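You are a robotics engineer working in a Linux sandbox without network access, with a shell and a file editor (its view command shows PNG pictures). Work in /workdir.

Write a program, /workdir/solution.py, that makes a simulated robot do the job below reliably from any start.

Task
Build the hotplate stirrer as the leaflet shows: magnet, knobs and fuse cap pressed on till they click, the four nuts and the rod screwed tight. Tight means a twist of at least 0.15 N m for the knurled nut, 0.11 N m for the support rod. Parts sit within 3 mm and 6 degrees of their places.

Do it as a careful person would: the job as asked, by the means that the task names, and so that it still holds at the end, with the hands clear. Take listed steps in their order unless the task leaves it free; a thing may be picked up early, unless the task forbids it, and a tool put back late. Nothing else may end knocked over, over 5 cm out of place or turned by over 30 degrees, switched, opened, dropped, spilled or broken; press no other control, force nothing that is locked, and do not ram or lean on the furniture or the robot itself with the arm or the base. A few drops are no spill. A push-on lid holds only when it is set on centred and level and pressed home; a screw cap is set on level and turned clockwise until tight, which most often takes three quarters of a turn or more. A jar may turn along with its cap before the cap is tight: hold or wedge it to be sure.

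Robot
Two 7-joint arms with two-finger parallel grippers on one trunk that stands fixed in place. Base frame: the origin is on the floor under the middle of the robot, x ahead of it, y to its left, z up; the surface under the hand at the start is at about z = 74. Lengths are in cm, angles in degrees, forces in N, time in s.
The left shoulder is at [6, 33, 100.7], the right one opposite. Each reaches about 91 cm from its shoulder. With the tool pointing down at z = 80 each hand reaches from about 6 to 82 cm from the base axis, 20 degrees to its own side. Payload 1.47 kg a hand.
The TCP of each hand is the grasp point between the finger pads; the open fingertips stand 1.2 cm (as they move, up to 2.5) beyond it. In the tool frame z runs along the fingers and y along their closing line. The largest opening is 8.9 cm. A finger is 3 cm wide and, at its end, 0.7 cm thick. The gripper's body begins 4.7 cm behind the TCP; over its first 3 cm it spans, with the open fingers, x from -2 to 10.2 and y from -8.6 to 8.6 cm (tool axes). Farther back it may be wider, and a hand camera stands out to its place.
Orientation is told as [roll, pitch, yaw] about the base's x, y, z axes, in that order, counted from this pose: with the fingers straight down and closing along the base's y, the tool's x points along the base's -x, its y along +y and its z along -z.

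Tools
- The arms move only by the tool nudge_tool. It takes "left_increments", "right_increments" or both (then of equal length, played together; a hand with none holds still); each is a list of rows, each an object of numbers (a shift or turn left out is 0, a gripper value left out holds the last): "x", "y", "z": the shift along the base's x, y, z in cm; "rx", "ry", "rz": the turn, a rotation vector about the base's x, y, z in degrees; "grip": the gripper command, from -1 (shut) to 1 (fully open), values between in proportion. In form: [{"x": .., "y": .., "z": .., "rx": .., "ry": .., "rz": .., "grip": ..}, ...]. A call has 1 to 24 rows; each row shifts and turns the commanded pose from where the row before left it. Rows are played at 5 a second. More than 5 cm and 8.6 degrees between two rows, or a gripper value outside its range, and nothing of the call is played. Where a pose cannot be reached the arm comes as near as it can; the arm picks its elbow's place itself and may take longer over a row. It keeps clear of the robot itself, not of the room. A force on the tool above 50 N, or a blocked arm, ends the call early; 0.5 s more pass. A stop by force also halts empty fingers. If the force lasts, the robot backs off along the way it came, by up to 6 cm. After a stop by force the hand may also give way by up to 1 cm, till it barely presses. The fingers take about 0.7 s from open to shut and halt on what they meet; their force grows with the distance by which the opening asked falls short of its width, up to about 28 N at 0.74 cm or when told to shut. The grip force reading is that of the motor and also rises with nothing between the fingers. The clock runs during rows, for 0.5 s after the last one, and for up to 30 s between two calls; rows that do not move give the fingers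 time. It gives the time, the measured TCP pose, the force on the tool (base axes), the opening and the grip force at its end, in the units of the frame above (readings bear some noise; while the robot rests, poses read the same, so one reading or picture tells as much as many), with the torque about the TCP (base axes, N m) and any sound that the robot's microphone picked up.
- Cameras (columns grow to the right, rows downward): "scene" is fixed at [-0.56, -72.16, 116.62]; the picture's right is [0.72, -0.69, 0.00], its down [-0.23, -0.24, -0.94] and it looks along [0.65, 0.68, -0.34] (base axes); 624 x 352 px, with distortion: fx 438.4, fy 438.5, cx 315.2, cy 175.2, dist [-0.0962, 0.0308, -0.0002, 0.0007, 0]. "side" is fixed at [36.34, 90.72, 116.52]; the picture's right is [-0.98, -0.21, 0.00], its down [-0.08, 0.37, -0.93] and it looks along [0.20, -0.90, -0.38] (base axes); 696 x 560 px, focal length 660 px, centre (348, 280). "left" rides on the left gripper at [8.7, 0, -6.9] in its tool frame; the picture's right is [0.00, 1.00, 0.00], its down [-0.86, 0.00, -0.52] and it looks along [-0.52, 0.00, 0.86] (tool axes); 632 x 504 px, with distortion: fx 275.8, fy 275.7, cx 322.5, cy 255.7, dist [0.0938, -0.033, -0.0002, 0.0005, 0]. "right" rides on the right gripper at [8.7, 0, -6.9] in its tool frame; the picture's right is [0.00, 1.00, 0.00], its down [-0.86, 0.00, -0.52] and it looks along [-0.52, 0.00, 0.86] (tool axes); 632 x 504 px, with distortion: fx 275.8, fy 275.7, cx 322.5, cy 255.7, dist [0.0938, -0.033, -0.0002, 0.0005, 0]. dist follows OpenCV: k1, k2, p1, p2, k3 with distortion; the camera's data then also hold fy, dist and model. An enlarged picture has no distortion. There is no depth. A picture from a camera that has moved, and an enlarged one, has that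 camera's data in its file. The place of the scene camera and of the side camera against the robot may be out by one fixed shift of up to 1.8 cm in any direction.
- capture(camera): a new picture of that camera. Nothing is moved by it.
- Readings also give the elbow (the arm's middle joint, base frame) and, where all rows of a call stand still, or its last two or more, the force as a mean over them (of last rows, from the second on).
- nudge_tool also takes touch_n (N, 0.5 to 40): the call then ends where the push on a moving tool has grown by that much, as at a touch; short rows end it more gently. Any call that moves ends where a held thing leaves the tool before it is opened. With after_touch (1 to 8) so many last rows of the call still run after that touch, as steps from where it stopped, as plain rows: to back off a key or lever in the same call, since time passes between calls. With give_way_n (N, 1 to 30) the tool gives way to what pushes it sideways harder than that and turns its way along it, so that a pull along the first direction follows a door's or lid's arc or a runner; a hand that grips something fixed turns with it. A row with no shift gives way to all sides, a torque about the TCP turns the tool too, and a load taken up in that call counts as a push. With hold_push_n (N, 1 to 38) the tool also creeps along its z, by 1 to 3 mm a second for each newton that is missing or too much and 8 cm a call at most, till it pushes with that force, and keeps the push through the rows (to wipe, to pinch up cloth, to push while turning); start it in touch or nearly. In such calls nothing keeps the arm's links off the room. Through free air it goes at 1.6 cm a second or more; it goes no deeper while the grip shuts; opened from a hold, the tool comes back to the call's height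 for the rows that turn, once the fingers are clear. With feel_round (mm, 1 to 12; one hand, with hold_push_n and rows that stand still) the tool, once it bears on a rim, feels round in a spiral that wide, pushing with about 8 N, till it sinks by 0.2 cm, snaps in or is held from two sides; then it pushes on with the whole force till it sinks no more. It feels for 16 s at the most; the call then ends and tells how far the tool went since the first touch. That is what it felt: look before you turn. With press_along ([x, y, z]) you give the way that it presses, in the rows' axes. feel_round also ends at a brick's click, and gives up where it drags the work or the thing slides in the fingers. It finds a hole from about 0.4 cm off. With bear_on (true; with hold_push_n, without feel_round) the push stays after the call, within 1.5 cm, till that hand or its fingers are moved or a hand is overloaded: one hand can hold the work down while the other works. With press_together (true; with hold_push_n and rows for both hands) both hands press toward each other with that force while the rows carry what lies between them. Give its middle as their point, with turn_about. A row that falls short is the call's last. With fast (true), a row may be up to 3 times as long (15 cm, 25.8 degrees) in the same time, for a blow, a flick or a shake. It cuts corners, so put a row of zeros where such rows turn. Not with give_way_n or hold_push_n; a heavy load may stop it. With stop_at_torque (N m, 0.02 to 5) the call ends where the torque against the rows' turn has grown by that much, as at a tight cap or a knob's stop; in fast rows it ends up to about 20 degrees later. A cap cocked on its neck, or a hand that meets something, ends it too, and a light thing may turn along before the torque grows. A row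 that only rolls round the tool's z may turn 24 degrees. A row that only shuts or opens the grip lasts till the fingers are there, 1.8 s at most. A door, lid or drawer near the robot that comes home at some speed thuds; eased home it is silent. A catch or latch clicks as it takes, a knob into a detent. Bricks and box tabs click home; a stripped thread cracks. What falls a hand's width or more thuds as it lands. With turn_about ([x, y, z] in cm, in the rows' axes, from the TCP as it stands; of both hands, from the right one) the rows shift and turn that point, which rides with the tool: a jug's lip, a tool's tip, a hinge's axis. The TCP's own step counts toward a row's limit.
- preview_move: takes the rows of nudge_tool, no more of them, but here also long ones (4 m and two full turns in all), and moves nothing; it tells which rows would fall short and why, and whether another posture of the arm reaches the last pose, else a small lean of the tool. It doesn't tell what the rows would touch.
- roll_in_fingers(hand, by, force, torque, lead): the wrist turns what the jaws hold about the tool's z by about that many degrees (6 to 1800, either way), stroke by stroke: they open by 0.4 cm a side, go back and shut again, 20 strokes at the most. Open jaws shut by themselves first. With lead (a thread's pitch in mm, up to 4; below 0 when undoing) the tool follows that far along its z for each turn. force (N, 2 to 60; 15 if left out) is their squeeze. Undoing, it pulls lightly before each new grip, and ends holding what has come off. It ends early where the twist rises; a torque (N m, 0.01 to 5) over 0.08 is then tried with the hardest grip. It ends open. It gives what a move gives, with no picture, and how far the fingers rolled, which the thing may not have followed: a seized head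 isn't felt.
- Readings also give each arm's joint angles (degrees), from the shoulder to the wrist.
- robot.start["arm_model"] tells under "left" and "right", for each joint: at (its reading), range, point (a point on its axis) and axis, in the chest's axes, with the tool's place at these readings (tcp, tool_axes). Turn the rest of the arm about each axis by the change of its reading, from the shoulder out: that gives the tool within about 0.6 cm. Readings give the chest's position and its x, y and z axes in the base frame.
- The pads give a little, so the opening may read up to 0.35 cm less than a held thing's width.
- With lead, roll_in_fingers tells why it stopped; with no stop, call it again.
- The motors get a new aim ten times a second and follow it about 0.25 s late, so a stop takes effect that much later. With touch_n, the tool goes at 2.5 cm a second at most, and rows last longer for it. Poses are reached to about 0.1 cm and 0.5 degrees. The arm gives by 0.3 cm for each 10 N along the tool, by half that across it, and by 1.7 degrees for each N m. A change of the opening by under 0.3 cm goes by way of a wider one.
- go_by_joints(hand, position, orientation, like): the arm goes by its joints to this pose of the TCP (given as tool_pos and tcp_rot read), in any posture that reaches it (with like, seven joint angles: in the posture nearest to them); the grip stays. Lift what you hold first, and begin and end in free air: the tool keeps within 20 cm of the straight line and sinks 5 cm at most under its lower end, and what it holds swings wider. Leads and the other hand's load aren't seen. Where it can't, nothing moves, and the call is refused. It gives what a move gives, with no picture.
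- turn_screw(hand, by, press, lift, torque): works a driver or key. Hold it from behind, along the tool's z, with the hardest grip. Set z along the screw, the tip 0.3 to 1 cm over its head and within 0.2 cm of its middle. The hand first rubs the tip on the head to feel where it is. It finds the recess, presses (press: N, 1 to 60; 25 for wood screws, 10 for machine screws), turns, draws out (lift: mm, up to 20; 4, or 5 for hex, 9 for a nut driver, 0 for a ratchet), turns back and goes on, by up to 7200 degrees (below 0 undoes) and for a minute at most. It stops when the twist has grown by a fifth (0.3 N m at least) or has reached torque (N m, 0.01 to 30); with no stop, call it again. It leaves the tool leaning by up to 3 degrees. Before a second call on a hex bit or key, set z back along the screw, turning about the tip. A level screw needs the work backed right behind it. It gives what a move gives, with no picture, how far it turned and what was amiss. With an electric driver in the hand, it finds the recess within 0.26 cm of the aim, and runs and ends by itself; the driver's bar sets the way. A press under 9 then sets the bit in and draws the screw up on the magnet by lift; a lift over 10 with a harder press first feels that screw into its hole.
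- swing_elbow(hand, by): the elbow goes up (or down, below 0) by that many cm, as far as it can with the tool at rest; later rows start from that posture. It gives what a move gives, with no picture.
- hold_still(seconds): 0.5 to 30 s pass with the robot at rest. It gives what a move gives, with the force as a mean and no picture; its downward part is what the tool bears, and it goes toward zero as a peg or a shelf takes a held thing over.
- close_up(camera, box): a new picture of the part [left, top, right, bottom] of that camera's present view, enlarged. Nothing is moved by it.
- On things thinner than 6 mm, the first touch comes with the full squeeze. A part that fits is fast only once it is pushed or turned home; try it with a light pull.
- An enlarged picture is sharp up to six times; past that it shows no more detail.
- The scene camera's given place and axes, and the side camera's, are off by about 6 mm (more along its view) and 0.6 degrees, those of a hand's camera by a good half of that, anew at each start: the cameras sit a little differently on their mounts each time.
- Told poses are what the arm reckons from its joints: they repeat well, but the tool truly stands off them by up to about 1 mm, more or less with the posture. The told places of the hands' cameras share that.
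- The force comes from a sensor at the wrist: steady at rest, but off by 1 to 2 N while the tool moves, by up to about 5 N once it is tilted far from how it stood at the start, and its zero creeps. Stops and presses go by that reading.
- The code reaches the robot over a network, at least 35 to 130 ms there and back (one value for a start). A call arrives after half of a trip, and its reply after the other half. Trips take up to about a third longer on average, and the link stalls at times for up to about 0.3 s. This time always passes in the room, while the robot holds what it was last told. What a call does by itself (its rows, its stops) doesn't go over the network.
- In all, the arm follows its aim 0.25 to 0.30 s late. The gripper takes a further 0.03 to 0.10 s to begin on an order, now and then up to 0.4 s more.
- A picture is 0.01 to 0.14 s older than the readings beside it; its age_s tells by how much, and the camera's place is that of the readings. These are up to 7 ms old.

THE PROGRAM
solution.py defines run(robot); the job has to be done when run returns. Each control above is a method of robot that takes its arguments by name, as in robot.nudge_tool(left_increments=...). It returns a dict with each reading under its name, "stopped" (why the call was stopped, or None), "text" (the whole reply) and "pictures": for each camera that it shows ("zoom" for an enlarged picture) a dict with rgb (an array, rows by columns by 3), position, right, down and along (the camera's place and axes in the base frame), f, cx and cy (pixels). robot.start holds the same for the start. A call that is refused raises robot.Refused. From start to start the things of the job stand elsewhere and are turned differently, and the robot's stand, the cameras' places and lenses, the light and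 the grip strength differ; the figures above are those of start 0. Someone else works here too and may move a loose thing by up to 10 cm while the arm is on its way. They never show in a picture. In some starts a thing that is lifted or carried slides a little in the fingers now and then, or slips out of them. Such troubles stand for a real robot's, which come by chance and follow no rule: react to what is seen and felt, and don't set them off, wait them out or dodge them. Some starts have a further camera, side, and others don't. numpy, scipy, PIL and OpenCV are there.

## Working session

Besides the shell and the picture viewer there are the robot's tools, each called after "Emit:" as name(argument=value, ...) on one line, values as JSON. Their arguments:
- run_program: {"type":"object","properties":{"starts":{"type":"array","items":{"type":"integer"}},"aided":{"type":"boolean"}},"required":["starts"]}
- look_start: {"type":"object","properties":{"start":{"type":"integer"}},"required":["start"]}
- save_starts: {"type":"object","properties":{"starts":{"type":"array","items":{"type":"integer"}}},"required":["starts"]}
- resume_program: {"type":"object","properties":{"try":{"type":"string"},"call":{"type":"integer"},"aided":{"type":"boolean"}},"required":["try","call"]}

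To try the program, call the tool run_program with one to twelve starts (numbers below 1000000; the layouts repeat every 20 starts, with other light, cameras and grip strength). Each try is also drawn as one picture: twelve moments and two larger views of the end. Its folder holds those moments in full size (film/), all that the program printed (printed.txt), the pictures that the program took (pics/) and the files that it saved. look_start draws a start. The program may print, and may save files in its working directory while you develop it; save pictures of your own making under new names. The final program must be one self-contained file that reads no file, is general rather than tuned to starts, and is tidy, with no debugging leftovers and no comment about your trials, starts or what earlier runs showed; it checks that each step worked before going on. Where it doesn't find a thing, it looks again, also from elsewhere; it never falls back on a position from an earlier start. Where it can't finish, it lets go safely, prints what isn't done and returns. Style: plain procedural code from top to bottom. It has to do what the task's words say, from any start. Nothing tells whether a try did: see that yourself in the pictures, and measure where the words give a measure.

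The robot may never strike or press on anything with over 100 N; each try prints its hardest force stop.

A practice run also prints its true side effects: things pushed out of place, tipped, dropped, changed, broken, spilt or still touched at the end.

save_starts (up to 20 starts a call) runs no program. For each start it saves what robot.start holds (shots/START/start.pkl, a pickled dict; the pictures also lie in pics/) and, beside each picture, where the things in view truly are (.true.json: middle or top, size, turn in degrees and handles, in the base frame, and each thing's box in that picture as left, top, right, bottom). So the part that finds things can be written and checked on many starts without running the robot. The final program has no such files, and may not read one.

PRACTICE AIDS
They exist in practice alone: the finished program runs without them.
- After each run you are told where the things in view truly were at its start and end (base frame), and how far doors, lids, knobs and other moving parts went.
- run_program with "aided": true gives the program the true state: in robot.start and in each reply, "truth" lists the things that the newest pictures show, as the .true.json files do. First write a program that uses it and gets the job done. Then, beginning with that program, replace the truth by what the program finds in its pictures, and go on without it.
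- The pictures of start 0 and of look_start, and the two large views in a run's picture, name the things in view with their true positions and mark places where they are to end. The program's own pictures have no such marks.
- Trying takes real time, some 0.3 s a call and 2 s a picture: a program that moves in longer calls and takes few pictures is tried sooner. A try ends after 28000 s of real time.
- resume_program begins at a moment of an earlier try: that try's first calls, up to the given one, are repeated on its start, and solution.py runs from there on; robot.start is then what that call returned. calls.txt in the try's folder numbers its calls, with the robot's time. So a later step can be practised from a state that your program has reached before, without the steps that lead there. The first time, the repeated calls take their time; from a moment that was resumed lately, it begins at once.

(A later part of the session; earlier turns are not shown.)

```bash
cd /workdir; cat src/10_shapes* src/60_plan*
```

```text
# ---------------------------------------------------------------- shapes
# A shape stands on its origin, with z up. Its edges are rings (x, y, radius, z), frames (x0, x1, y0, y1, z, corner),
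# lines (two ends) and the sides of its posts. Its solids are posts (x, y, radius, z0, z1) and blocks (x0 ... z1).
# step is the spacing of the points along its edges, rough how far the real edges may stray from them.
# The x of the housing, the board and the panel points to the stirrer's rear.

TABLE = 74.0
MAT = 0.6
HOLES = [(5.0, 5.0), (5.0, -5.0), (-5.0, 5.0), (-5.0, -5.0)]
STUDS = [(2.11 + x, y) for x, y in HOLES]
SHAPES = {
    'housing': dict(
        step=0.5, rough=0.04,
        frames=[(-12.86, 12.86, -7.76, 7.76, 5.75, 1.4), (-4.93, 9.49, -7.32, 7.32, 5.75, 0.9),
                (-12.33, -5.48, -7.32, 7.32, 5.75, 0.9)],
        rings=[(2.11, 0, 2.58, 2.29), (2.11, 0, 2.28, 2.29), (11.31, 5, 1.19, 7.1), (11.31, 5, 0.41, 7.1)]
        + [(x, y, 0.24, 9.32) for x, y in STUDS],
        posts=[(x, y, 0.3, 5.8, 9.3) for x, y in STUDS] + [(x, y, 0.88, 1.5, 5.8) for x, y in STUDS]
        + [(11.31, 5, 1.19, 5.8, 7.1), (11.31, -5, 1.07, 5.8, 7.3), (11.31, -5, 0.6, 7.3, 8.0)],
        blocks=[(-12.4, 12.4, 7.32, 7.76, 0, 5.72), (-12.4, 12.4, -7.76, -7.32, 0, 5.72),
                (-12.86, -12.33, -7.3, 7.3, 0, 5.72), (9.49, 12.86, -7.3, 7.3, 0, 5.72),
                (-5.48, -4.93, -7.3, 7.3, 0, 5.72), (-12.4, 12.4, -7.3, 7.3, 0, 1.4)]),
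    'spacer': dict(
        step=0.12, rough=0.025, posts=[(0, 0, 0.8, 0, 2.0)],
        rings=[(0, 0, 0.8, 0.08), (0, 0, 0.78, 1.96), (0, 0, 0.35, 0.07), (0, 0, 0.35, 1.93)]),
    'nut': dict(
        step=0.12, rough=0.05, posts=[(0, 0, 1.08, 0, 1.0)],
        rings=[(0, 0, 1.03, 0.04), (0, 0, 1.03, 0.96), (0, 0, 0.33, 0.02), (0, 0, 0.33, 0.98)]),
    'red knob': dict(step=0.12, rough=0.07, posts=[(0, 0, 1.47, 0, 1.78)], rings=[(0, 0, 1.43, 0), (0, 0, 1.46, 1.75)]),
    'cap': dict(step=0.1, rough=0.06, posts=[(0, 0, 1.03, 0, 2.0)], rings=[(0, 0, 1.0, 0), (0, 0, 1.02, 1.97)]),
    'magnet': dict(
        step=0.2, rough=0.03, posts=[(0, 0, 2.39, 0, 1.0)],
        rings=[(0, 0, 2.39, 0), (0, 0, 2.39, 1.0), (0, 0, 1.08, 1.0), (0, 0, 0.42, 1.0)]),
    'motor': dict(
        step=0.2, rough=0.03, posts=[(0, 0, 2.19, 0, 2.85), (0, 0, 0.25, 3.1, 4.1)],
        rings=[(0, 0, 2.19, z) for z in (0.2, 0.79, 2.18, 2.82)] + [(0, 0, 1.99, 3.03), (0, 0, 0.61, 3.11)]),
    'fuse': dict(step=0.06, rough=0.02, posts=[(0, 0, 0.31, 1.2, 3.15)], rings=[(0, 0, 0.24, 3.2), (0, 0, 0.31, 2.54)]),
    'rod': dict(
        step=0.3, rough=0.03, posts=[(0, 0, 0.5, 2.2, 21.1), (0, 0, 1.06, 1.4, 2.2)],
        rings=[(0, 0, 0.41, 21.2), (0, 0, 1.06, 2.2)]),
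    'board': dict(
        step=0.3, rough=0.035,
        frames=[(-2.8, 2.8, -6.5, 6.5, 0.16, 0.4), (-0.885, 0.885, -1.78, 1.78, 1.98, 0.1), (1.55, 2.4, 2.2, 3.4, 1.0, 0.05)]
        + [(-1.29, 0.09, y - 0.69, y + 0.69, 1.15, 0.1) for y in (-4.62, 4.62)],
        rings=[(1.8, -5.57, 0.25, 0.16), (1.8, 5.57, 0.25, 0.16)],
        posts=[(-0.6, -4.62, 0.29, 1.15, 3.77), (-0.6, 4.62, 0.29, 1.15, 3.77)],
        blocks=[(-2.8, 2.8, -6.5, 6.5, 0, 0.16), (-0.885, 0.885, -1.78, 1.78, 0.1, 1.98), (1.55, 2.4, 2.2, 3.4, 0.1, 1.0),
                (-1.29, 0.09, -5.31, -3.93, 0.1, 1.15), (-1.29, 0.09, 3.93, 5.31, 0.1, 1.15)]),
    'panel': dict(
        step=0.3, rough=0.035, frames=[(-3.8, 3.8, -7.59, 7.59, 0.33, 0.9), (-1.4, 1.13, -2.09, 2.09, 1.25, 0.2)],
        rings=[(-0.68, y, radius, 0.33) for y in (-4.6, 4.6) for radius in (1.76, 2.24)],
        blocks=[(-3.8, 3.8, -7.59, 7.59, 0, 0.33), (-1.3, 1.1, -2.09, 2.09, 0.3, 1.25)]),
    'shield': dict(
        step=0.4, rough=0.04, frames=[(-6.6, 6.6, -6.6, 6.6, 0.94, 0.3), (-6.6, 6.6, -6.6, 6.6, 0, 0.3)],
        rings=[(x, y, 0.36, 0.13) for x, y in HOLES],
        blocks=[(-6.6, 6.6, -6.6, 6.6, 0, 0.13), (-6.6, -6.45, -6.6, 6.6, 0, 0.94), (6.45, 6.6, -6.6, 6.6, 0, 0.94),
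                (-6.6, 6.6, -6.6, -6.45, 0, 0.94), (-6.6, 6.6, 6.45, 6.6, 0, 0.94)]),
    'heater': dict(
        step=0.4, rough=0.04, frames=[(-6.3, 6.3, -6.3, 6.3, 0.34, 0.7)],
        rings=[(x, y, 0.366, 0.34) for x, y in HOLES] + [(0, 0, 0.99, 1.5), (0, 0, 4.19, 0.87), (0, 0, 2.56, 0.93)],
        posts=[(0, 0, 0.99, 0.34, 1.5)], blocks=[(-6.3, 6.3, -6.3, 6.3, 0, 0.34)]),
    'top': dict(
        step=0.4, rough=0.05, frames=[(-6.79, 6.79, -6.79, 6.79, 2.3, 1.0), (-6.8, 6.8, -6.8, 6.8, 0, 1.0)],
        blocks=[(-6.8, 6.8, -6.8, 6.8, 0, 2.3)]),
    'parts mat': dict(
        step=0.7, rough=0.08,
        frames=[(-16.5, 16.5, -16.5, 16.5, MAT, 1.2), (0.7, 3.7, -12.1, -3.1, 1.4, 0.1), (9.6, 13.6, -11.1, -4.1, 1.4, 0.1)],
        posts=[(-4.9, y, 0.25, MAT, 1.3) for y in (11.9, 5.9, -0.1, -6.1)],
        blocks=[(-16.5, 16.5, -16.5, 16.5, 0, MAT), (0.7, 3.7, -12.1, -3.1, 0, 1.4), (9.6, 13.6, -11.1, -4.1, 0, 1.4)]),
    'plates mat': dict(
        step=0.7, rough=0.08, frames=[(-16.5, 16.5, -16.5, 16.5, MAT, 1.2)],
        posts=[(-4, -4.5, 0.77, MAT, 1.76), (-5.8, -12.5, 1.28, MAT, 1.9)],
        blocks=[(-16.5, 16.5, -16.5, 16.5, 0, MAT), (-12, -5, 5, 12, 0, 2.2), (5, 12, 5, 12, 0, 2.2), (5, 12, -12, -5, 0, 4.1)]),
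    'tray': dict(step=0.7, rough=0.1, frames=[(-21.3, 21.3, -7, 7, MAT, 1.2)], blocks=[(-21.3, 21.3, -7, 7, 0, 2.2)]),
    'leaflet': dict(
        step=0.7, rough=0.1, lines=[(0, -21, 0.3, 0, 21, 0.3), (0, -21, 0.3, 15.4, -21, 28), (0, 21, 0.3, 15.4, 21, 28)],
        blocks=[(1.3 * i, 19, -21, 21, 0, 2.4 * (i + 1)) for i in range(13)]),
}
SHAPES['blue knob'] = SHAPES['red knob']


def bounds_of(shape):
    """The block that holds all the solids of a shape."""
    solids = np.array(shape.get('blocks', []) + [(x - r, x + r, y - r, y + r, z0, z1) for x, y, r, z0, z1 in shape.get('posts', [])])
    return np.where([1, 0, 1, 0, 1, 0], solids.min(0), solids.max(0))


BOUNDS = {kind: bounds_of(shape) for kind, shape in SHAPES.items()}



# ---------------------------------------------------------------- choosing grasps and places

# Where the fingers take each kind: x and y of the spot, how low the fingertips go, the way in which they close
# (0 is along y), the width there, and the opening with which they come.
GRIPS = {
    'housing': [(-5.2, 0, 3.3, 90, 0.55, 3.1)],
    'fuse': [(0, 0, 2.35, 0, 0.62, 2.0)], 'rod': [(0, 0, 16.0, 0, 1.0, 3.0)],
    'board': [(0, 0, 0.7, 90, 1.77, 2.9), (0, 0, 0.7, 0, 3.56, 4.8)],
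    'panel': [(-0.1, 0, 0.48, 90, 2.4, 3.8), (-0.1, 0, 0.48, 0, 4.18, 5.4)],
    'motor': [(0, 0, 1.7, 0, 4.38, 5.7)], 'magnet': [(0, 0, 0.17, 0, 4.78, 6.0)], 'cap': [(0, 0, 0.5, 0, 2.06, 3.3)],
    'red knob': [(0, 0, 0.4, 0, 2.94, 4.2)], 'blue knob': [(0, 0, 0.4, 0, 2.94, 4.2)],
    'shield': [(0, 6.52, 0.28, 0, 0.15, 1.8)], 'heater': [(0, 0, 0.7, 0, 1.98, 2.7)],
    'spacer': [(0, 0, 1.0, 0, 1.6, 2.8)], 'nut': [(0, 0, 0.17, 0, 2.16, 3.3)]}
LOOSE = 0.7


def first(pair):
    return pair[0]


def like_poses(kind, pose):
    """All the poses that a thing may as well be said to have."""
    axes = [pose[:3, :3]] if kind in SYMMETRY else [upright_along(pose[:3, 2]), upright_along(-pose[:3, 2])]
    return [centred(kind, middle_of(kind, pose), base @ turn([0, 0, yaw]))
            for base in axes[:2 if kind in REVERSIBLE else 1] for yaw in range(0, 360, SYMMETRY.get(kind, 15))]


def grasps_of(kind, steepest):
    """The ways to hold a kind, the plainest first. Each has the tool's pose in the thing's frame."""
    leans = [lean for lean in (0, 15, -15, 35, -35, 45, -45, 55, -55) if abs(lean) <= steepest]
    slides = (0, 0.4, -0.4, 0.75, -0.75, 1.1, -1.1) if steepest else (0,)
    grasps = []
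    for rank, (x, y, low, way, width, opening) in enumerate(GRIPS[kind]):
        coming, leaving = [np.vstack([hand_points(width + 0.3), hand_points(wide)]) for wide in (opening, width + LOOSE)]
        for flip, lean, slide, rise in product((0, 180) if kind in SYMMETRY else (0,), leans, slides, (0, 0.25, 0.45)):
            axes = turn([0, 0, way + flip]) @ turn([0, lean, 0]) @ DOWN
            pose = pose_of([x, y, low + rise] - axes @ [slide, 0, tip_reach(width)], axes)
            inner = carry(pose, coming[:, :3])
            drop = max(0, (coming[:, 3] - inner[:, 2]).max() + 0.02)
            if drop < 0.55 and distance_to(SHAPES[kind], inner).min() > 0.07:
                grasps.append(dict(cost=0.3 * rank + abs(lean) / 25 + abs(slide) + 3 * rise + 2 * drop, pose=pose, drop=drop,
                                   width=width, opening=opening, coming=coming, leaving=leaving))
    return sorted(grasps, key=lambda grasp: grasp['cost'])


def strain(job, hand, tool, wanted):
    """How awkward a tool pose is for the arm, given the winding that it would like; infinite where it is out of reach."""
    if tool[2, 2] > -0.5 or abs(tool[2, 1]) > 0.6:
        return np.inf
    spare, wound = spare_reach(job, hand, tool), winding(job, hand, tool)
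    if spare < 1.2 or not 6 < wound < 350:
        return np.inf
    failures = sum(other == hand and off_by(tool, pose) < 5 for other, pose in job['failed'])
    return 0.5 * max(0, 4 - spare) + max(0, abs(wound - 175) - 145) / 20 + abs(wound - wanted) / 300 + 1 + tool[2, 2] + 2 * failures


def best_tool(job, hand, options, wanted, points, things, limit):
    """Of some (cost, tool pose) pairs, the one that suits the arm best and leaves it room, if that costs under a limit."""
    best = (limit, None)
    for cost, tool in sorted([(cost + strain(job, hand, tool, wanted), tool) for cost, tool in options], key=first):
        if cost >= best[0]:
            break
        if (carry(tool, points[:, :3])[:, 2] - points[:, 3]).min() > TABLE and arm_room(job, hand, tool, points, things).min() > 0:
            room = min(arm_room(job, hand, shifted(tool, back * -tool[:3, 2]), points, things).min() for back in (0.5, 3.5))
            best = min(best, (cost + 5 * max(0, 0.5 - room), tool), key=first)
    return best


def plan(job, thing, goals, steepest, may_drop):
    """The cheapest way to take a thing and to bring it to one of some (cost, pose) goals; None if there is none."""
    kind, others = thing['kind'], all_but(job, thing)
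    starts, best = like_poses(kind, thing['pose']), dict(cost=12.0)
    for grasp in grasps_of(kind, steepest):
        for hand in SIDE if may_drop or not grasp['drop'] else ():
            cost = grasp['cost'] + 0.4 * (hand != job['hand'])
            if cost >= best['cost']:
                continue
            wanted = wound_now(job, hand)
            takes = [(cost, start @ grasp['pose']) for start in starts]
            cost, take = best_tool(job, hand, takes, wanted, grasp['coming'], others, best['cost'])
            if take is None:
                continue
            wanted = 165 + 400 * SIDE[hand] if kind == 'rod' else winding(job, hand, take)
            puts = [(cost + extra, shifted(goal @ grasp['pose'], [0, 0, grasp['drop']])) for extra, goal in goals]
            cost, put = best_tool(job, hand, puts, wanted, grasp['leaving'], others, best['cost'])
            if put is not None:
                best = dict(cost=cost, hand=hand, grasp=grasp, take=take, put=put)
    return best if 'hand' in best else None


def free_places(job, thing, hands, shunned):
    """Some (cost, pose) pairs at which a thing can stand level and in the clear, where one of the hands reaches it."""
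    kind, bounds = thing['kind'], BOUNDS[thing['kind']]
    cells = CHART.reshape(-1, 3)
    ground = ground_at(job, cells)
    standing = [other for other in all_but(job, thing) + shunned if not other['kind'].endswith('mat')]
    free = room_at([dict(other, pose=shifted(other['pose'], [0, 0, 9])) for other in standing], cells + [0, 0, 10], 0 * ground) > 1
    clear = 0
    for level, colour in ((TABLE, 'table'), (TABLE + MAT, 'mat')):
        usable = (free & (ground == level)).reshape(CHART.shape[:2]) & (cv2.blur(job['chart'][colour], (3, 3)) > 0.45)
        clear = clear + 0.5 * cv2.distanceTransform(np.uint8(usable), cv2.DIST_L2, 5)
    far = np.min([np.abs(gap(cells.T, job['shoulder'][hand]) - 48) for hand in hands], 0)
    costs = 0.35 * np.maximum(0, bounds[1] + 3 - clear.ravel()) + 0.3 * np.maximum(0, far - 16) + gap(cells.T, thing['pose'][:3, 3]) / 50
    costs[(clear.ravel() < bounds[1] + 0.3) | (far > 21)] = np.inf
    rim = [[x, y, 0] for x in np.linspace(*bounds[:2], 5) for y in np.linspace(*bounds[2:4], 7)]
    places = []
    for _ in range(6):
        cell = costs.argmin()
        for yaw in range(0, 360, 30) if np.isfinite(costs[cell]) else ():
            pose = flat_pose(*cells[cell, :2], ground[cell], yaw)
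            if kind not in SYMMETRY or sample(clear, 2 * (carry(pose, rim) - cells[0])[None, :, 1::-1]).min() > 0.3:
                places.append((costs[cell], pose))
        costs[gap(cells.T, cells[cell]) < 8] = np.inf
    return places


def reach_over(job, hand, point):
    """The spare reach of a hand that points down at a point."""
    return spare_reach(job, hand, pose_of(point, DOWN))


def housing_place(job):
    """Where on the bare table the housing should stand, so that the arms reach all its seats and the top plate."""
    housing = things_of(job, 'housing')[0]
    rods = things_of(job, 'rod')
    rod_hands = [hand for hand in SIDE if hand == 'left' or (rods and reach_over(job, hand, carry(rods[0]['pose'], [0, 0, 20])) > 2.5)]
    wishes = [(rod_hands, (11.3, 5, 25.5), 4.0), (['left'], (2.1, 0, 13), 2.0), (['left'], (11.3, -5, 12), 0.7)]
    wishes += [(['right'], (x, y, 13), 0.25) for x, y in STUDS + [(-9.6, 4.6), (-9.6, -4.6)]]
    # The farther the right hand must lean to get at the top plate, the more room it needs in front of it.
    corner = np.full(2, np.inf)
    for plate in things_of(job, 'top'):
        lack = max(0, 2.5 - reach_over(job, 'right', plate['pose'][:3, 3] + [0, -7.5, 4]))
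        corner = plate['pose'][:2, 3] - [min(17.5, 11.5 + 0.6 * lack), 20]
    between_mats = np.abs(CHART[0, :, 1] - housing['pose'][1, 3]) < 7
    table_edge = CHART[np.argmax(cv2.blur(job['chart']['table'][:, between_mats], (1, 5)).mean(1) > 0.5), 0, 0]
    foot = surface(dict(blocks=[(-13.3, 13.3, -8.3, 8.3, 0, 0.1)]), 2.0, 0)[:, :3]
    options = [(np.inf, housing['pose'])]
    for x, y in product(np.arange(-18, 0.1), np.arange(-5, 5.1, 0.5)):
        pose = shifted(housing['pose'], [x, y, 0])
        if (x, y) == (0, 0) or (ground_at(job, carry(pose, foot)).max() == TABLE and carry(pose, foot)[:, 0].min() > table_edge - 2):
            cost = sum(weight * max(0, 3 - max(reach_over(job, hand, carry(pose, seat)) for hand in hands)) for hands, seat, weight in wishes)
            cost += np.maximum(0, pose[:2, 3] - corner).sum() + 0.05 * np.hypot(x, 2 * y)
            options.append((cost + ((x, y) != (0, 0)) * (0.7 + 0.4 * len(in_the_way(job, pose))), pose))
    return min(options, key=first)[1]


def in_the_way(job, place):
    """The loose things that the housing would meet, or come too near, on its way to a place."""
    start = things_of(job, 'housing')[0]['pose']
    met = []
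    for thing in things_of(job, *GRIPS):
        if thing['kind'] not in ('housing', *ON_MAT):
            points = carry(thing['pose'], surface(dict(blocks=[BOUNDS[thing['kind']]]), 3.0, 0)[:, :3])
            before, after = [distance_to(SHAPES['housing'], local(pose, points)).min() for pose in (start, place)]
            if after < min(1.5, before - 0.3):
                met.append(thing)
    return met
```

```bash
cd /workdir; cat src/80_top*
```

```text
# ---------------------------------------------------------------- the top plate, which is carried between both hands

SQUEEZE = 14


def side_hold(job, hand, stations, things):
    """The cost and the tool's pose, in the plate's frame, of the best way for the shut fingers to bear on their side."""
    side, tip, points = SIDE[hand], tip_reach(0), hand_points(0)
    corners = np.array([[x, y, tip] for x in (-1.5, 1.5) for y in (-0.7, 0.7)])
    away = heading(-local(stations[0], job['shoulder'][hand]))
    options = []
    for lean, outward, yaw in product((0, 10, 20, 30, 40), (0, 10), range(0, 360, 15)):
        axes = turn([-side * outward, 0, 0]) @ turn(-lean * direction(away + 90)) @ turn([0, 0, yaw]) @ DOWN
        tips = corners @ axes.T
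        touching = tips[side * tips[:, 1] < (side * tips[:, 1]).min() + 0.05]
        hold = pose_of([0, side * 6.8, 1.5] - touching.mean(0), axes)
        inner = carry(hold, points[:, :3])
        if distance_to(SHAPES['top'], inner).min() > -0.1 and (side * inner[:, 1] - points[:, 3]).min() > 0.5:
            cost = lean / 25 + 0.2 * (outward == 0) - 0.5 * np.ptp(touching[:, 0]) * (np.ptp(touching[:, 2]) < 0.1)
            options.append((cost + max(strain(job, hand, station @ hold, 175) for station in stations[1::2]), hold))
    for cost, hold in sorted(options, key=first):
        ends = [stations[0] @ shifted(hold, [0, side * 0.7, 0]), stations[-1] @ shifted(hold, [0, side * 0.3, 0])]
        tools = ends + [station @ hold for station in stations]
        if cost < 9 and all(spare_reach(job, hand, tool) > 1.5 and arm_room(job, hand, tool, points, things).min() > 0.25 for tool in tools):
            return cost, hold
    return np.inf, None


def plate_way(job, start, seat, things):
    """The stations on the plate's way past the rod to above its seat, and the hands' holds, that suit the arms best."""
    hover = shifted(seat, [0, 0, 3.0])
    raised = flat_pose(start[0, 3], start[1, 3], hover[2, 3] + 0.5, heading(start[:3, 0]))
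    ways = []
    for share, aside in product((1.0, 0.7), (0.0, -2.0, -4.0)):
        corners = [start, raised, shifted(hover, [share * (start[0, 3] - seat[0, 3]), aside, 0.5]), shifted(hover, [0, aside, 0.5]), hover]
        stations = [start] + [pose for a, b in zip(corners, corners[1:]) for pose in between(a, b, 1.5)]
        costs, holds = zip(*[side_hold(job, hand, stations + [seat], things) for hand in SIDE])
        ways.append((sum(costs) + 0.1 * abs(aside + 2), stations, dict(zip(SIDE, holds))))
    cost, stations, holds = min(ways, key=first)
    if np.isinf(cost):
        raise RuntimeError('the hands have no room at the top plate')
    return stations, holds


def play_both(job, rows, **options):
    """Plays up to 24 rows for each hand together. Tells whether they were stopped."""
    return bool(note(job, job['robot'].nudge_tool(**{hand + '_increments': rows[hand] for hand in SIDE}, **options))['stopped'])


def shift_both(job, plate, outward, up, count, **options):
    """Moves both hands apart, across the plate, and up."""
    steps = {hand: (side * outward * plate[:3, 1] + [0, 0, up]) / count for hand, side in SIDE.items()}
    return play_both(job, {hand: [dict(zip('xyz', map(float, steps[hand])))] * count for hand in SIDE}, **options)


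def fingertips(job):
    return [carry(tool_of(job, hand), [0, 0, tip_reach(0)]) for hand in SIDE]


def between_hands(job):
    """A frame that goes with both hands: midway between them, with its y toward the left one."""
    left, right = fingertips(job)
    return flat_pose(*(left + right) / 2, heading(left - right) - 90)


def carry_between(job, plate, hold, poses, **options):
    """Moves the plate through some poses while the hands press on it. Tells whether it got to the last one."""
    for done in range(0, len(poses), 14):
        start, part = between_hands(job) @ hold, poses[done:done + 14]
        rows = rows_along([pose @ pose_of([0, 0, 1.5]) for pose in [start] + part])
        middle = carry(start, [0, 0, 1.5]) - tool_of(job, 'right')[:3, 3]
        stopped = play_both(job, dict(left=rows, right=rows), hold_push_n=SQUEEZE, press_together=True, turn_about=middle.tolist(), **options)
        plate['pose'] = between_hands(job) @ hold
        if gap(*fingertips(job)) < job['span'] - 1.2:
            raise RuntimeError('the top plate has left the hands')
        if stopped or np.linalg.norm(plate['pose'][:3, 3] - part[-1][:3, 3]) > 1.3:
            return False
    return True


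def lower_plate(job, plate, seat):
    """Measures the held plate and the housing under it, and lowers the plate till it is down over the heater."""
    housing = things_of(job, 'housing')[0]
    views = [look(job, hand, subject=plate) for hand in SIDE]
    pose, support = fit(views, SHAPES['top'], plate['pose'], [0.5, 0.3, 0.3, 2, 4, 2], 0.5)
    if support > 0.5:
        plate['pose'] = pose
    hold = np.linalg.inv(between_hands(job)) @ plate['pose']
    for view in views:
        view['hidden_by'] = [(SHAPES['top'], pose)] + [solid for solid in view['hidden_by'] if solid[0] is not SHAPES['housing']]
    seen = fit(views, SHAPES['housing'], housing['pose'], [0.2, 0.2, 0.03, 0.05, 0.05, 1], 0.25)[0]
    seat = seen @ np.linalg.inv(housing['pose']) @ seat
    set_pose(job, housing, seen)
    for shift in [np.zeros(3)] + [0.3 * direction(way) for way in (0, 180, 90, 270, 45, 225, 135, 315)]:
        above = shifted(seat, shift + [0, 0, 1.4])
        level = shifted(above, [0, 0, max(0, plate['pose'][2, 3] - above[2, 3])])
        carry_between(job, plate, hold, between(plate['pose'], level, 0.4) + between(level, above, 0.6))
        carry_between(job, plate, hold, between(above, shifted(above, [0, 0, -1.6]), 0.12), touch_n=4)
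        if plate['pose'][2, 3] < seat[2, 3] + 0.35:
            return


def carry_top(job, plate, seat):
    """Takes the top plate between the shut fingers of both hands, and sets it over the heater."""
    start = min(like_poses('top', plate['pose']), key=lambda pose: abs(heading(pose[:3, 0])))
    seat = squared_up('top', start, seat)
    stations, holds = plate_way(job, start, seat, all_but(job, plate))
    take_turn(job, 'left')
    for hand, side in SIDE.items():
        job['hand'], ready = hand, start @ shifted(holds[hand], [0, side * 0.7, 3.0])
        travel(job, hand, ready, 0)
        settle(job, hand, ready)
    try:
        if shift_both(job, start, 0, -3.0, 10, touch_n=4):
            raise RuntimeError('the fingers met something at the top plate')
        shift_both(job, start, -0.65, 0, 4)
        job['span'] = gap(*fingertips(job))
        carry_between(job, plate, np.linalg.inv(between_hands(job)) @ start, [start] * 4)
        hold = np.linalg.inv(between_hands(job)) @ start
        if carry_between(job, plate, hold, between(start, stations[1], 0.3) + stations[2:]):
            lower_plate(job, plate, seat)
        else:
            passed = np.argmin([off_by(plate['pose'], station) for station in stations])
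            carry_between(job, plate, hold, stations[passed:0:-1] + between(stations[1], start, 0.2))
    finally:
        shift_both(job, between_hands(job), 0.6, 0, 3)
        shift_both(job, start, 0, 6, 4)
        park(job, 'right')
        job['hand'] = 'left'
```

```bash
cd /workdir; ls runs | tr '\n' ' '; grep -l "roll_" runs/*/printed.txt | head; for f in runs/015*/printed.txt; do echo $f; cut -c1-330 $f | tail -40; done
```

```text
002_start0 003_start0 004_start0 005_start0 006_start0 006_start20 007_start0 008_start0 008_start1 008_start10 008_start11 008_start13 008_start14 008_start15 008_start16 008_start2 008_start4 008_start7 008_start8 009_start0 010_start0 011_start0 013_start20 013_start40 013_start60 014_start40 015_start60 016_start100 017_start101 017_start102 017_start103 017_start104 017_start107 017_start108 017_start113 017_start115 018_start103 018_start104 018_start107 018_start113 runs/015_start60/printed.txt
now 344.7 816 [48.48, -23.3, 90.0] [0.2, 0.4, 0.0] F [0.39, 0.11, 0.06] [-0.02, 0.06, 0.0] w 2.16 27.7 [101, 32, -95, 128, 37, 62, 164]  []
[8.21, -17.09, 125.69]
mv 347.4 821 [50.53, 0.95, 91.68] [-0.2, -0.3, 0.3] F [0.6, 0.4, 0.3] [-0.05, 0.11, 0.0] w 2.16 28.1 [90, 90, -113, 94, 88, 113, 175]  []
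[10.78, -3.71, 102.79]
right hand would fall short: row 1 (row 1: joint 7 at its end (1 is at the shoulder); short by 4.8 cm and 0.0 degrees; another posture of the arm reaches the last pose)
gbj 355.2 834 [50.8, 6.56, 92.05] [0.0, 0.2, -0.2] F [0.3, -0.1, 0.1] [0.02, 0.07, -0.01] w 2.16 27.8 [38, 27, 5, 88, -2, 65, -137]  []
   T []
touch 360.5 [50.88, 6.63, 85.7] [0.0, -0.3, 0.3] F [0.6, 0.4, 0.4] w 2.16 stopped in row 10 (right hand): the force on the tool changed by as mu []
push 362.3 [50.88, 6.63, 85.7] [0.0, -0.3, 0.2] F [-0.87, -1.0, 3.45] w 2.16  []
   T []
fwd 364.4 863 [50.71, 6.51, 85.61] [-0.2, -0.3, -120.1] F [-4.5, -4.3, 5.6] [-0.1, 0.19, 0.02] w 2.05 27.8 [54, 32, -15, 93, 9, 57, -24]  []
back 368.3 871 [50.84, 6.67, 85.49] [-0.1, 0.0, 48.3] F [-1.7, 1.3, 0.6] [-0.01, 0.08, 0.0] w 2.16 12.9 [19, 34, 28, 93, -18, 58, -176]  []
fwd 371.9 886 [50.86, 6.54, 85.36] [0.0, -0.2, 119.8] F [-1.7, -1.5, 0.9] [0.02, 0.11, 0.01] w 2.05 11.0 [59, 33, -22, 93, 14, 56, 93]  []
back 376.2 893 [50.86, 6.69, 85.31] [-0.1, 0.0, 48.0] F [-1.7, 1.8, 1.0] [-0.06, 0.11, -0.02] w 2.19 16.5 [18, 35, 29, 93, -19, 58, -175]  []
fwd 380.1 909 [50.85, 6.55, 85.22] [0.0, 0.0, 119.9] F [-1.8, -1.5, 0.6] [-0.07, 0.09, 0.0] w 2.05 11.2 [59, 33, -22, 93, 14, 56, 93]  []
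back 384.3 917 [50.86, 6.71, 85.18] [-0.3, 0.2, 48.0] F [-1.6, 0.7, 1.2] [-0.01, 0.05, 0.01] w 2.19 16.2 [18, 35, 29, 92, -19, 58, -174]  []
fwd 387.8 931 [50.85, 6.53, 85.06] [0.0, -0.2, 119.8] F [-2.5, -1.7, 0.7] [-0.05, 0.06, 0.02] w 2.05 11.3 [60, 33, -23, 93, 15, 56, 92]  []
back 392.1 939 [50.85, 6.68, 85.11] [0.1, -0.2, 48.1] F [-1.7, 1.1, 0.9] [0.0, 0.05, 0.01] w 2.19 16.1 [18, 35, 29, 93, -19, 57, -175]  []
fwd 395.2 951 [50.82, 6.62, 85.0] [-0.1, -0.1, 119.6] F [-3.7, -1.0, 0.8] [0.0, 0.16, 0.01] w 2.05 12.7 [60, 33, -23, 94, 15, 56, 92]  []
back 399.8 963 [50.82, 6.69, 84.95] [-0.1, -0.1, 48.0] F [-1.6, 1.1, 0.6] [-0.07, 0.05, 0.02] w 2.19 15.0 [18, 35, 28, 93, -19, 57, -175]  []
fwd 403.2 981 [50.82, 6.58, 84.84] [0.0, -0.2, 119.7] F [-3.5, -1.6, 1.1] [-0.01, 0.03, 0.01] w 2.05 12.6 [59, 33, -21, 94, 14, 56, 93]  []
back 407.2 992 [50.81, 6.66, 84.88] [-0.1, 0.0, 48.4] F [-1.5, 0.8, 0.6] [-0.04, 0.05, 0.02] w 2.19 15.4 [18, 35, 29, 93, -19, 57, -175]  []
fwd 409.3 1005 [50.83, 6.44, 84.89] [-0.1, 0.0, -80.7] F [-0.5, 0.8, 0.8] [-0.03, 0.04, -0.01] w 2.05 12.0 [35, 32, 7, 94, -5, 55, -55] stopped in row 6 (right hand): the torque grew by the amount []
roll 457.1 1257 [50.83, 6.66, 84.85] [0.1, 0.0, -162.3] F [0.17, 0.21, 0.63] [-0.02, 0.01, 0.01] w 3.16 0.2 [38, 32, 4, 94, -2, 55, 25] the twist at the wrist rose to the torque asked for ['fingers rolled: 602.0', 'strokes: 6']
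```

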